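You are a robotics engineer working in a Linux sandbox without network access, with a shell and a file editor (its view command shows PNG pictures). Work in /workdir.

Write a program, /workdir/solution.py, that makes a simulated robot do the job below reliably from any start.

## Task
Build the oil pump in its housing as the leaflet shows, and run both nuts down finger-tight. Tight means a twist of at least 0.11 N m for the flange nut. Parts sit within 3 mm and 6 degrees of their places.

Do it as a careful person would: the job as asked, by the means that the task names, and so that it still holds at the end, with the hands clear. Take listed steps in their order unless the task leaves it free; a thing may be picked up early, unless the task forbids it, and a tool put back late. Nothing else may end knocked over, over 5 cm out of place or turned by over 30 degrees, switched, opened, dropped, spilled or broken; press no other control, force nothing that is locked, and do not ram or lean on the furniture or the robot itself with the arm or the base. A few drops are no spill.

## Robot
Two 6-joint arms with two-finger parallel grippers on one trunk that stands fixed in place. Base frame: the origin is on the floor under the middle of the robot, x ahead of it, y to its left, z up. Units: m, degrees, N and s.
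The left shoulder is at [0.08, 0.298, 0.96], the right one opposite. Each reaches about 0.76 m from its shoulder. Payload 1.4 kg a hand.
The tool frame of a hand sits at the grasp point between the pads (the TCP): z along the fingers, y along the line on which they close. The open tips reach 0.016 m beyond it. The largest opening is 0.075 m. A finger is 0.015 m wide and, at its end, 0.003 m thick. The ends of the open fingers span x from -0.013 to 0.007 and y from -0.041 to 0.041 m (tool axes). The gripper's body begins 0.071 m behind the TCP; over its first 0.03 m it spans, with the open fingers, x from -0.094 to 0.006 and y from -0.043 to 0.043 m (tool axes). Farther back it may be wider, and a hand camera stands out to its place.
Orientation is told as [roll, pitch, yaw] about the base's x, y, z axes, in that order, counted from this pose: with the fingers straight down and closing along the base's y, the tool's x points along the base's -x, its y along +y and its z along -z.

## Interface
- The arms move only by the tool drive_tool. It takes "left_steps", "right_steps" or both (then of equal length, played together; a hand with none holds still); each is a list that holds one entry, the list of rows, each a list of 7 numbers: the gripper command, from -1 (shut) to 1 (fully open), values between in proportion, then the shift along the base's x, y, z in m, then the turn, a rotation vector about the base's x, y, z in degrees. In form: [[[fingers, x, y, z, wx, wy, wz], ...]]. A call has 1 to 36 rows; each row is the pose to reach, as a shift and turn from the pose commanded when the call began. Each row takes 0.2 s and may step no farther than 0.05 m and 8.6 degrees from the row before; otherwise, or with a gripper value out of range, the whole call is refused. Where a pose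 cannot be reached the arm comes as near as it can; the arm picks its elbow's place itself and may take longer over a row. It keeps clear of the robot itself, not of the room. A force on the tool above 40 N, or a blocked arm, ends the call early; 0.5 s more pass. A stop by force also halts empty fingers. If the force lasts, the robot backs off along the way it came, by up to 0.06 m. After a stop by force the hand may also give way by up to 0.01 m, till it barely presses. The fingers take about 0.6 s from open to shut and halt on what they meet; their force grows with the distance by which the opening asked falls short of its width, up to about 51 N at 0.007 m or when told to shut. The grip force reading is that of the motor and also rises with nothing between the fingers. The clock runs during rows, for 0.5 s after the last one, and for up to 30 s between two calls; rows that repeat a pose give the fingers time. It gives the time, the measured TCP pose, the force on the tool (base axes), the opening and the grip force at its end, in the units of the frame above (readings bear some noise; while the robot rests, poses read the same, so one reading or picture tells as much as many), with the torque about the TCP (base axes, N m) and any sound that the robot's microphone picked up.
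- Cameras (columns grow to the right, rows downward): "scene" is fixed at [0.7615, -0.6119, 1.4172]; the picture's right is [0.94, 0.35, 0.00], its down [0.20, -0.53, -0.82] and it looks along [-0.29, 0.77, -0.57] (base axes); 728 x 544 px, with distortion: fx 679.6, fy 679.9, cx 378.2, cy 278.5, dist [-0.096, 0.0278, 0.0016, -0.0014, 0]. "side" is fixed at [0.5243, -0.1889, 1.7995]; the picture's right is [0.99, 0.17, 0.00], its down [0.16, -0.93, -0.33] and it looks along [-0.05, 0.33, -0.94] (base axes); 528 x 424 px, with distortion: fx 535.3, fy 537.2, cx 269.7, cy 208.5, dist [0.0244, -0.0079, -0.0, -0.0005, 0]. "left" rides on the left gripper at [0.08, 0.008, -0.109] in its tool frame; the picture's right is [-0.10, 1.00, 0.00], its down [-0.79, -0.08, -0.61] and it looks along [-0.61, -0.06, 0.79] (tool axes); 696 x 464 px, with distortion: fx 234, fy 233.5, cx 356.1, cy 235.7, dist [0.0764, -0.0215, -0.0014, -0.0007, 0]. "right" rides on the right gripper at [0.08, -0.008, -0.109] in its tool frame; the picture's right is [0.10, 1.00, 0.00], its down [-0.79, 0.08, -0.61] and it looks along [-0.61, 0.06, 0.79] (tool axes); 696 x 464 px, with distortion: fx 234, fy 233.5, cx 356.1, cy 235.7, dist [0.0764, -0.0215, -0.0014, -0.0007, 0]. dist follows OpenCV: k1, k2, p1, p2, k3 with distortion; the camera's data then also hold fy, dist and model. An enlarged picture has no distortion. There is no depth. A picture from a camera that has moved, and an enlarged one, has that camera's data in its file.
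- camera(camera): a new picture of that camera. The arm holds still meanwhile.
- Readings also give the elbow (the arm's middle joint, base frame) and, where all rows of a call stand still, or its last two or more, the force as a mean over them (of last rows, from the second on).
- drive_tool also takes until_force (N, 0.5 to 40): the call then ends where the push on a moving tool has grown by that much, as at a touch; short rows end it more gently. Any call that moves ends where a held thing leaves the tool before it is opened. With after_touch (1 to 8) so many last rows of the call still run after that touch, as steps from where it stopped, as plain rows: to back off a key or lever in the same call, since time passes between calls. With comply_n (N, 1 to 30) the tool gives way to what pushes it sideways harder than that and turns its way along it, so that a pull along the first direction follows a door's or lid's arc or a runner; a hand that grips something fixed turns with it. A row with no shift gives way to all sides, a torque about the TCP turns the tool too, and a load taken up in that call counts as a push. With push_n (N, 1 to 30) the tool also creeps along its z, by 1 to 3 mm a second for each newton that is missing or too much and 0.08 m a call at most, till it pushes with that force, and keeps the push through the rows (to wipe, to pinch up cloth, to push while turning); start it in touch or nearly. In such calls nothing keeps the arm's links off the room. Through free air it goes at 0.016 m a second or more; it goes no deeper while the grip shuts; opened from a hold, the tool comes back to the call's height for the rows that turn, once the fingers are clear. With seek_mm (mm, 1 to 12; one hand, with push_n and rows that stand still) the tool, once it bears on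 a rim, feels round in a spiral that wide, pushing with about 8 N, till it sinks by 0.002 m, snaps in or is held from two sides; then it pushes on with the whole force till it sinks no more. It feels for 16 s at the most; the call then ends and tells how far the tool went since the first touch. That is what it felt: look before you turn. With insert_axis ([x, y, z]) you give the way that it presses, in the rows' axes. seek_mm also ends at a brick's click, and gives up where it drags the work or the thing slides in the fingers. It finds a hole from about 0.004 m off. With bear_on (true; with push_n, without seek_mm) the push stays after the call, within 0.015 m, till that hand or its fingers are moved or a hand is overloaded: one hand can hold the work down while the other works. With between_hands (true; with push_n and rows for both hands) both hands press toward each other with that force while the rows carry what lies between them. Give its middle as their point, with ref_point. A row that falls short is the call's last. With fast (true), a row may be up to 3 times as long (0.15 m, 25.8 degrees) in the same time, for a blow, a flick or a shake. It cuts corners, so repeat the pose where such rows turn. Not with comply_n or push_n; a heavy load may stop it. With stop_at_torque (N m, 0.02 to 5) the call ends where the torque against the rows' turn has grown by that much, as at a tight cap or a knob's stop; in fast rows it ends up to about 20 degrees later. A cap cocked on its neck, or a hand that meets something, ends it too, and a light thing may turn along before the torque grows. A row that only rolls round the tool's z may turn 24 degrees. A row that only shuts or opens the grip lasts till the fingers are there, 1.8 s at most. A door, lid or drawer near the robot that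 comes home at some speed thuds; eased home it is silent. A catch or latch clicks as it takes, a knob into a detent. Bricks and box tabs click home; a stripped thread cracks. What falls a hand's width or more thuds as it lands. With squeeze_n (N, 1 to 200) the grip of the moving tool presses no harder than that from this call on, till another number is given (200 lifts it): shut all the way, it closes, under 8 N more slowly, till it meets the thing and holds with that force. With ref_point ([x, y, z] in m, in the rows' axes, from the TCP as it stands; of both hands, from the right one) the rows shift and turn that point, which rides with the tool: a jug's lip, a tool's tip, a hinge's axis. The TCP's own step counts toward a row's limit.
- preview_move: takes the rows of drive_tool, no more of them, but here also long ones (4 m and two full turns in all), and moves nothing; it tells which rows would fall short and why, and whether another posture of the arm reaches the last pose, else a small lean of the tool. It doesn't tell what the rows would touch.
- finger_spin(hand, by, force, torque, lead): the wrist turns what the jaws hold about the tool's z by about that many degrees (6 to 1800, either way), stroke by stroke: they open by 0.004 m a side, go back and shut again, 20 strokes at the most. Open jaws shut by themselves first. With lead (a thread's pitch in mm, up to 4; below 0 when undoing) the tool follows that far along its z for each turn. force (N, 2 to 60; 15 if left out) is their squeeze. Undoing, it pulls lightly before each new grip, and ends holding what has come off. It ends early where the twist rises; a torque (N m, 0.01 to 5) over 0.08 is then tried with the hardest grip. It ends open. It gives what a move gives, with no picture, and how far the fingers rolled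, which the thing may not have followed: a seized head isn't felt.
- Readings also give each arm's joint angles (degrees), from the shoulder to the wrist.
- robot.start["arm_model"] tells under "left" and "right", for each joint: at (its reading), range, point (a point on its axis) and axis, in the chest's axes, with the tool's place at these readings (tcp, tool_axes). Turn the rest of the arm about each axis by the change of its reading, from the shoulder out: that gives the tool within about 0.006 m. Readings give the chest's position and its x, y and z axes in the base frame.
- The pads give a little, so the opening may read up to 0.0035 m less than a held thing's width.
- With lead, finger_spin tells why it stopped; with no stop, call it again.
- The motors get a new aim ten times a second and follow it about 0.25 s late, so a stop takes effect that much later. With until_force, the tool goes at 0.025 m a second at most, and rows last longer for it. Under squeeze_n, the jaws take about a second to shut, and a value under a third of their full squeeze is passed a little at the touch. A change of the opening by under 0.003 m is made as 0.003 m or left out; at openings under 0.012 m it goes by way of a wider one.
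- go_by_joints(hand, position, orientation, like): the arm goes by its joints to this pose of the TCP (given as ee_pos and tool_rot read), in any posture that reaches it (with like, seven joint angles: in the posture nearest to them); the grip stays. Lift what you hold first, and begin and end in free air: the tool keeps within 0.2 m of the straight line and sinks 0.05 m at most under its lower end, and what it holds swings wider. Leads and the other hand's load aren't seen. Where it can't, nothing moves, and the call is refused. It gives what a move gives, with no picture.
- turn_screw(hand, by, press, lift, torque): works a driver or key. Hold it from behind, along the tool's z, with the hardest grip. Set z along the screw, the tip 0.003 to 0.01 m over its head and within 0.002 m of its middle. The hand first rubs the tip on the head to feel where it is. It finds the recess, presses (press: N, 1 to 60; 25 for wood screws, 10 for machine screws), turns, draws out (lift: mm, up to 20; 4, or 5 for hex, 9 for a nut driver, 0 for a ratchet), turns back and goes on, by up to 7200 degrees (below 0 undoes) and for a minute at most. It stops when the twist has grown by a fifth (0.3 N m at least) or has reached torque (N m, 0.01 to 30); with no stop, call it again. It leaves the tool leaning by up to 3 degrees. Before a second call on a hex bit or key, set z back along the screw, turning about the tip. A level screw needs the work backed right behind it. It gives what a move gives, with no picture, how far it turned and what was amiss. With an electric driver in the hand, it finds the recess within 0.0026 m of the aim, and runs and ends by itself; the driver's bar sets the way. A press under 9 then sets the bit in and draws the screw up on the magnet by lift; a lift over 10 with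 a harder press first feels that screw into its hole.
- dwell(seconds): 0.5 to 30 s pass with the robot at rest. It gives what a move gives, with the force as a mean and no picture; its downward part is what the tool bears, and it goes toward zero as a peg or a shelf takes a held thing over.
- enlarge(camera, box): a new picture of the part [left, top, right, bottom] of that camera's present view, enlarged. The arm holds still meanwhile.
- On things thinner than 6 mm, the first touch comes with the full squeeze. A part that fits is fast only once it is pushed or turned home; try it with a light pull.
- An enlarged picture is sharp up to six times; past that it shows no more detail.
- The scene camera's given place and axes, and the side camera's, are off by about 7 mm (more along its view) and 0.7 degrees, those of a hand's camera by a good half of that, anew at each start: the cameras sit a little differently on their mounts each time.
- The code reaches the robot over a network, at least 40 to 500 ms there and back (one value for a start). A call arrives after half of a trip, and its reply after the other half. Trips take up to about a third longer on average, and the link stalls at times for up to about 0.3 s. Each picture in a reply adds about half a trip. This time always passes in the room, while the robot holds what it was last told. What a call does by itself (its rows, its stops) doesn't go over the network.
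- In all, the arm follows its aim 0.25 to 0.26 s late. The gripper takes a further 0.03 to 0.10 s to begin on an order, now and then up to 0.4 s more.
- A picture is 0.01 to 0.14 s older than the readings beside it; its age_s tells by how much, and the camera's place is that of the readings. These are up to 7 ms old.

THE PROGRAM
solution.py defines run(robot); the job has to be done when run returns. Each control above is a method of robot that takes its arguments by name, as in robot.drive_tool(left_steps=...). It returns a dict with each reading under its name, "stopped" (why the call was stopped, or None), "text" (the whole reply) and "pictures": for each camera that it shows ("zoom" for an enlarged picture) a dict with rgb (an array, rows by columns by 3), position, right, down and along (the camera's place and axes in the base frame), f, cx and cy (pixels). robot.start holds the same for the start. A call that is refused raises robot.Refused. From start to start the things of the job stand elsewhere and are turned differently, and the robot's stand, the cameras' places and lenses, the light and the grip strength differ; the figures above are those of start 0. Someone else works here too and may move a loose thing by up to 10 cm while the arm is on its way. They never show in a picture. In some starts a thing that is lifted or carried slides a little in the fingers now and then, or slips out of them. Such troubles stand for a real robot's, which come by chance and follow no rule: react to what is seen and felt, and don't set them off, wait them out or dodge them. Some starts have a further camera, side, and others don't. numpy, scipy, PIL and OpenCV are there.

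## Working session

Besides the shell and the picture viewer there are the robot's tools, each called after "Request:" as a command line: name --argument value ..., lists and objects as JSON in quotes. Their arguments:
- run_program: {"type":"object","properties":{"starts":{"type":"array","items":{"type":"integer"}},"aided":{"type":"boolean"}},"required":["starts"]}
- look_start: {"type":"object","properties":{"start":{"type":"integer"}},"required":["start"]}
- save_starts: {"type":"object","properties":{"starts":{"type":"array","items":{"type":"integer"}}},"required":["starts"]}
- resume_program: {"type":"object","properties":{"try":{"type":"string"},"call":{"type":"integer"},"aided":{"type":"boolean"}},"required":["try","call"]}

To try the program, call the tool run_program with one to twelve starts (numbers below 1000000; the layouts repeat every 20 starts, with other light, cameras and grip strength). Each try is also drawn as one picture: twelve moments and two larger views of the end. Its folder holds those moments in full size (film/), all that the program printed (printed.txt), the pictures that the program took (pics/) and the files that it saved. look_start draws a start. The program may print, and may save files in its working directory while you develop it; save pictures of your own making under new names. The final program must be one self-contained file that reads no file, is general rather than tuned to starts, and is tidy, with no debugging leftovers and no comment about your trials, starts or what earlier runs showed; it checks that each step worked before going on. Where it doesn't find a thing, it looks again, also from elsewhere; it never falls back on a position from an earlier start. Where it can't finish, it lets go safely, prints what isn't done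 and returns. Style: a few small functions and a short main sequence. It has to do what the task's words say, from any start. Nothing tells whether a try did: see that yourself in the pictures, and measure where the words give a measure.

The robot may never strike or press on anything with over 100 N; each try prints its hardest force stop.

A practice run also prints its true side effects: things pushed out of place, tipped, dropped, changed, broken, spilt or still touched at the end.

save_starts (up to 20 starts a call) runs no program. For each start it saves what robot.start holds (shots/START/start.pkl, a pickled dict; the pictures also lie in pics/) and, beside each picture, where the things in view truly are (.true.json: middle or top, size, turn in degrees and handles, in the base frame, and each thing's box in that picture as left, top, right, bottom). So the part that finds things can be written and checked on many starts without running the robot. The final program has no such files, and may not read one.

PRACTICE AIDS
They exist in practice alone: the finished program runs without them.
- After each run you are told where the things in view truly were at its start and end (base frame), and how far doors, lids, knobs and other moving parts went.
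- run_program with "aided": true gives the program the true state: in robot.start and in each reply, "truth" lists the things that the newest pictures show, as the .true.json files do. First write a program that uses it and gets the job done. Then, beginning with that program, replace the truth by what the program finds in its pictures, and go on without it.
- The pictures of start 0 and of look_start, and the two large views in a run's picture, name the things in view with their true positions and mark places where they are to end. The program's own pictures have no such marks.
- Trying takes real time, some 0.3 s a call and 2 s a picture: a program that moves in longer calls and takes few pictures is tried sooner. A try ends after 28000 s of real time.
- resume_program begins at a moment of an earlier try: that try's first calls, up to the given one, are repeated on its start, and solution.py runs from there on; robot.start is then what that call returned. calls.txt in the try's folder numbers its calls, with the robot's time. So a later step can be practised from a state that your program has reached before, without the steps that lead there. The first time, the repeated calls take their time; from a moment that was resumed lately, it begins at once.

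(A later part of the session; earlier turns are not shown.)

```bash
cd /workdir/runs; for r in 039_start735 039_start737; do echo $r; ls $r/pics/*.png | wc -l; ls $r/pics/*.png | xargs -n1 basename | tr '\n' ' ' | cut -c1-900; echo; done; cat 039_start735/pics/$(ls 039_start735/pics | grep json | sed -n 40p) | cut -c1-500
```

```text
039_start735
253
000_left.png 000_right.png 000_scene.png 000_side.png 001_side.png 002_zoom.png 014_zoom.png 015_left.png 017_left.png 020_left.png 022_left.png 025_left.png 032_zoom.png 033_right.png 035_right.png 038_right.png 040_right.png 043_right.png 047_zoom.png 048_zoom.png 049_left.png 050_right.png 051_side.png 052_zoom.png 053_zoom.png 054_zoom.png 055_zoom.png 056_zoom.png 058_zoom.png 059_zoom.png 060_zoom.png 061_zoom.png 063_zoom.png 064_zoom.png 065_zoom.png 066_zoom.png 067_zoom.png 068_zoom.png 069_zoom.png 074_left.png 075_side.png 076_zoom.png 078_zoom.png 087_zoom.png 088_zoom.png 106_zoom.png 107_zoom.png 117_zoom.png 118_zoom.png 122_zoom.png 123_left.png 124_right.png 125_side.png 128_right.png 129_side.png 130_zoom.png 134_zoom.png 144_zoom.png 145_zoom.png 146_zoom.png 147_zoom.png 163_zoom.png 164_zoom.png 170_zoom.png 171_zoom.png 177_zoom.png 178_zoom.png 189_zoom.png 190_zo

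039_start737
303
000_left.png 000_right.png 000_scene.png 000_side.png 001_side.png 002_zoom.png 014_zoom.png 015_left.png 018_left.png 020_left.png 023_left.png 026_left.png 033_zoom.png 034_right.png 037_right.png 039_right.png 042_right.png 045_right.png 049_zoom.png 050_zoom.png 051_left.png 052_right.png 053_side.png 054_scene.png 055_zoom.png 056_zoom.png 057_zoom.png 058_zoom.png 059_zoom.png 061_zoom.png 062_zoom.png 063_zoom.png 064_zoom.png 066_zoom.png 067_zoom.png 068_zoom.png 069_zoom.png 070_zoom.png 071_zoom.png 073_zoom.png 077_right.png 078_side.png 079_scene.png 080_zoom.png 083_zoom.png 092_zoom.png 093_zoom.png 1005_zoom.png 1010_zoom.png 1015_zoom.png 1022_zoom.png 1028_zoom.png 1035_zoom.png 1042_zoom.png 1051_zoom.png 1058_zoom.png 1070_zoom.png 1080_zoom.png 1081_zoom.png 110_zoom.png 111_zoom.png 121_zoom.png 122_zoom.png 125_left.png 126_right.png 127_side.png 128_scene.png 131_

{"position": [0.3491, 0.2521, 0.8259], "right": [0.282, 0.9591, 0.0256], "down": [0.2733, -0.1059, 0.9561], "along": [0.9197, -0.2626, -0.292], "f": 234.0, "cx": 356.1, "cy": 235.7, "fy": 233.5, "dist": [0.0764, -0.0215, -0.0014, -0.0007, 0], "model": "radial", "age_s": 0.047}
```

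```bash
cd /workdir; python - <<'E'
import cv2,glob,os,numpy as np
for r,name in(('039_start735','a'),('039_start737','b')):
    F={int(os.path.basename(f).split('_')[0]):f for f in glob.glob(f'runs/{r}/pics/*_zoom.png')}
    K=[k for k in sorted(F) if k>80 and (k+1 in F or k-1 in F)][:120]
    ims=[]
    for k in K:
        i=cv2.imread(F[k]); i=i[::-1,::-1] if i.shape[1]==696 else i
        i=cv2.resize(i,(165,110),interpolation=cv2.INTER_AREA); cv2.putText(i,str(k),(2,12),0,0.45,(0,255,255),1); ims.append(i)
    ims+=[ims[0]*0]*(-len(ims)%12)
    cv2.imwrite(f'view/{name}.png',np.vstack([np.hstack(ims[j:j+12]) for j in range(0,len(ims),12)]))
E
```

```text
(no output)
```

View /workdir/view/a.png

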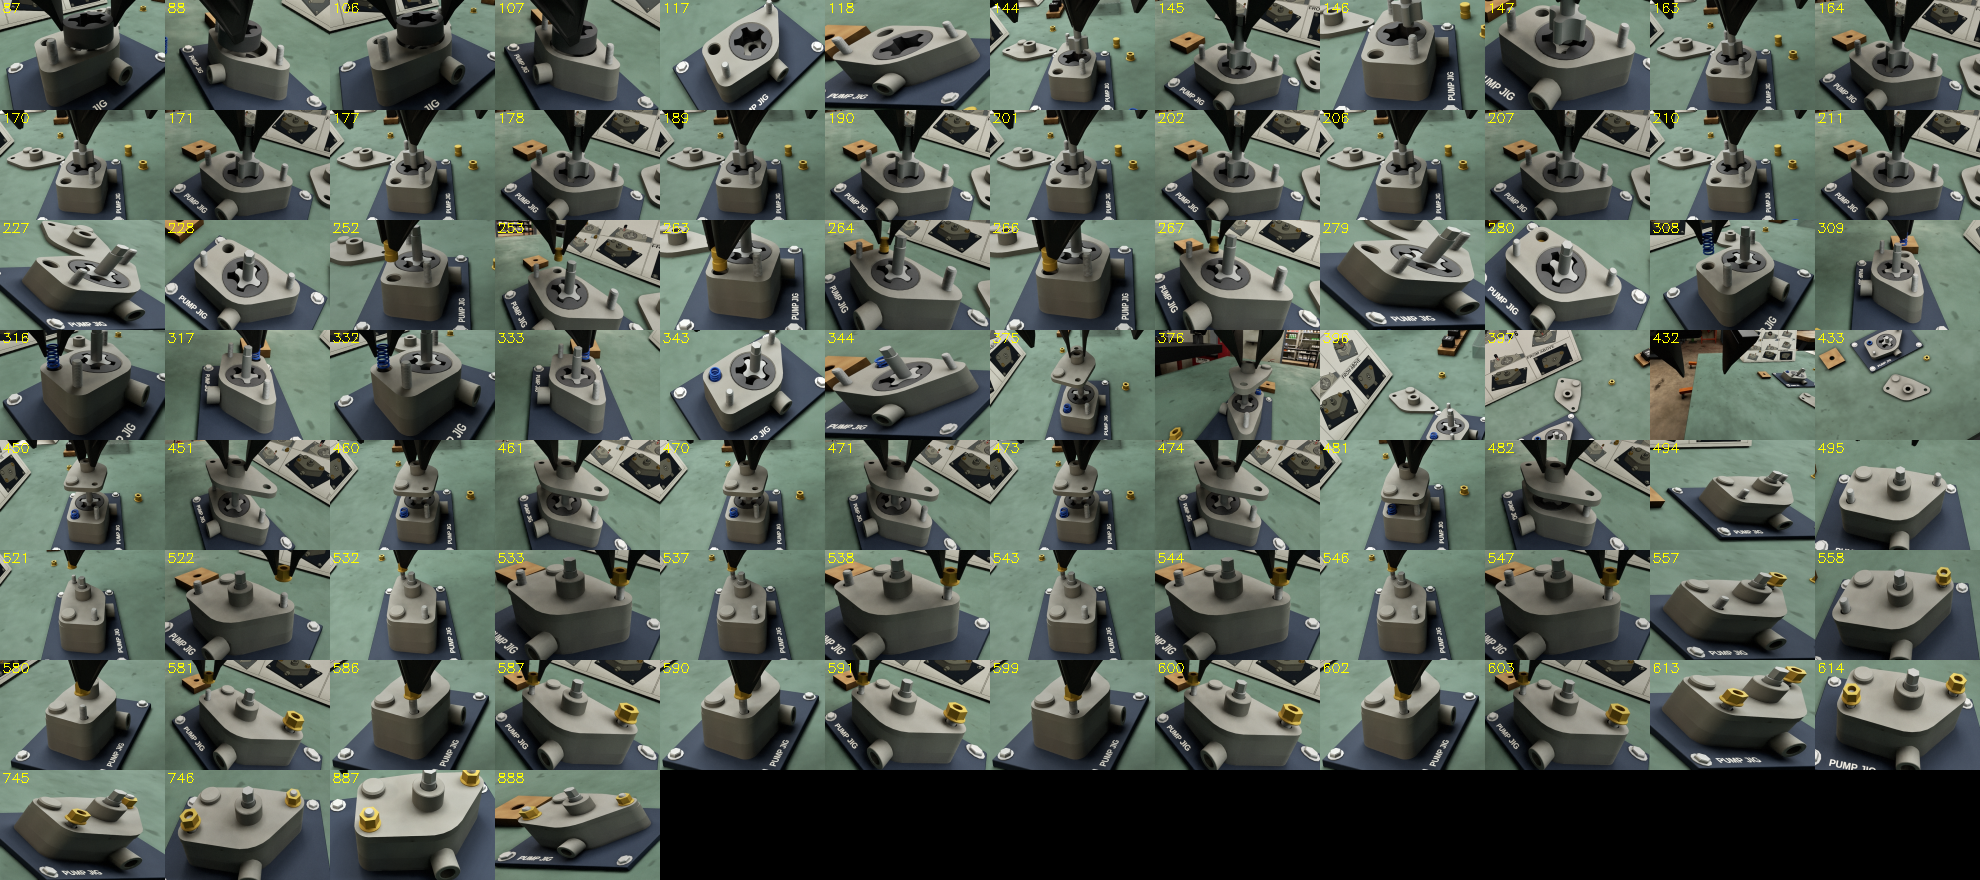

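View /workdir/view/b.png

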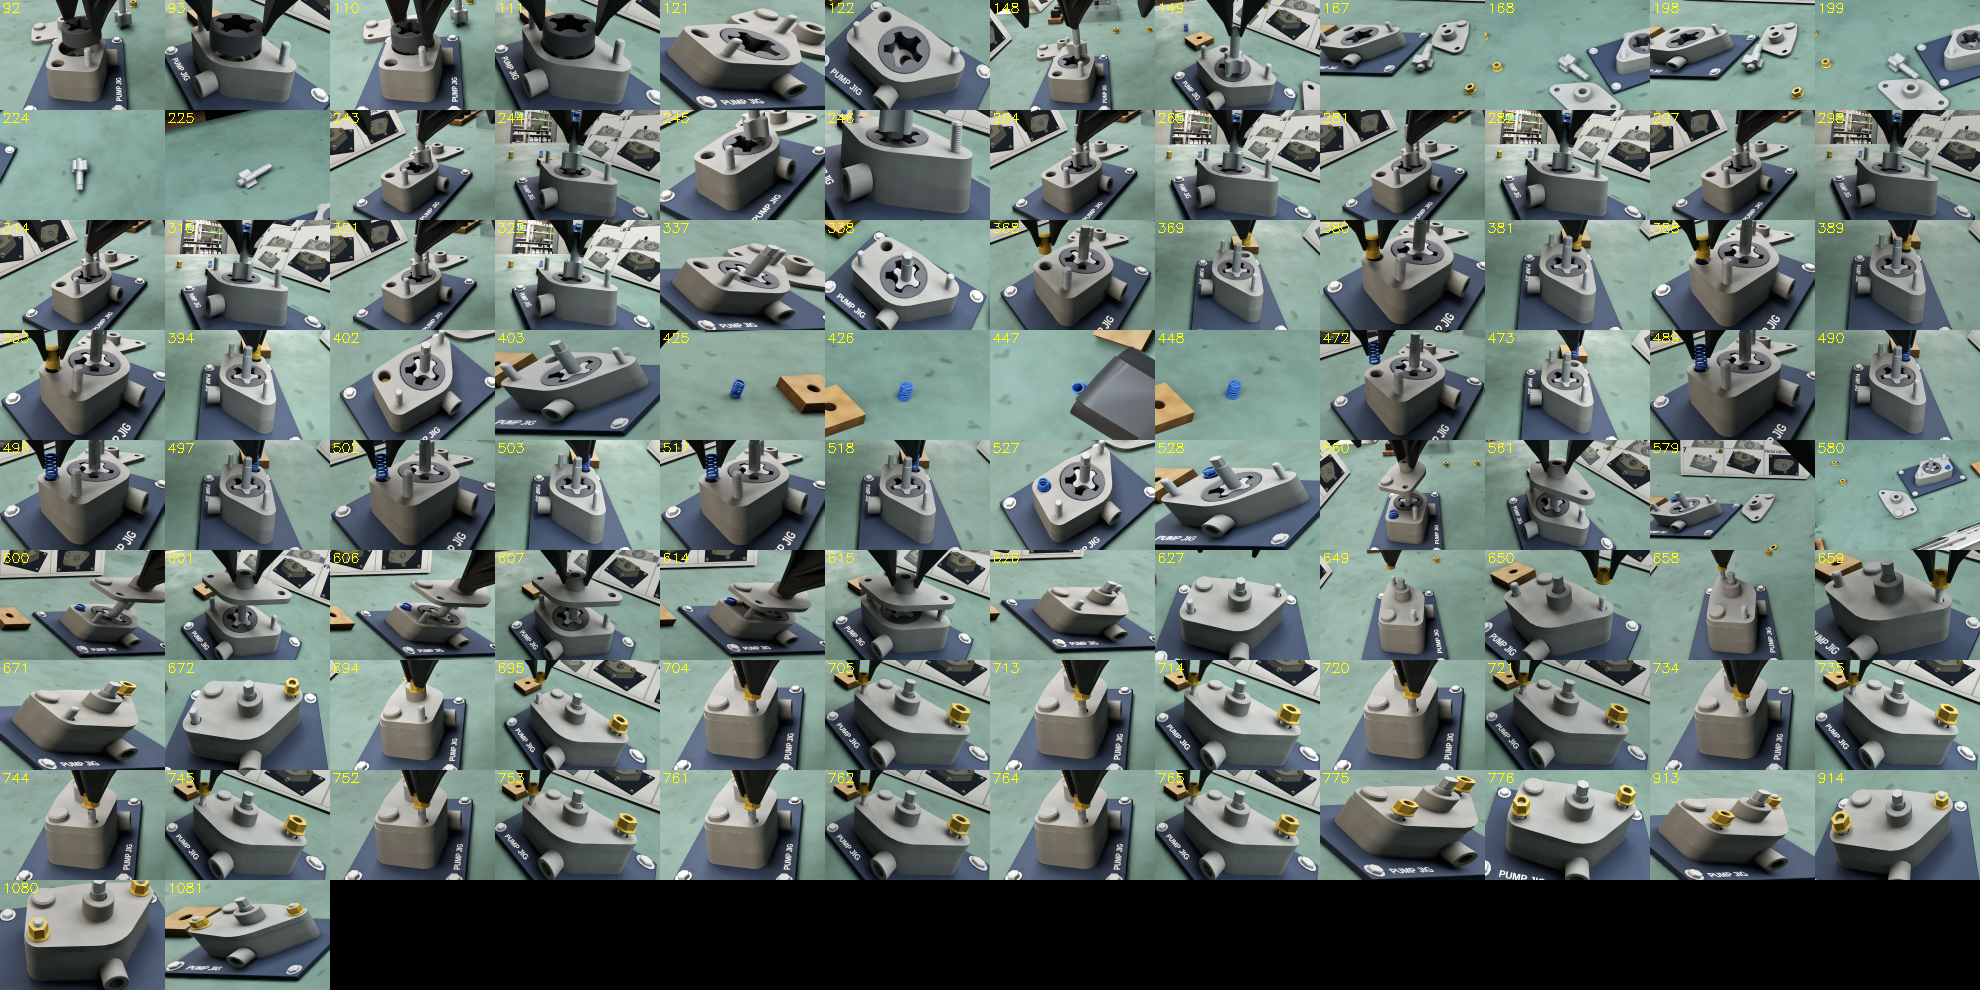

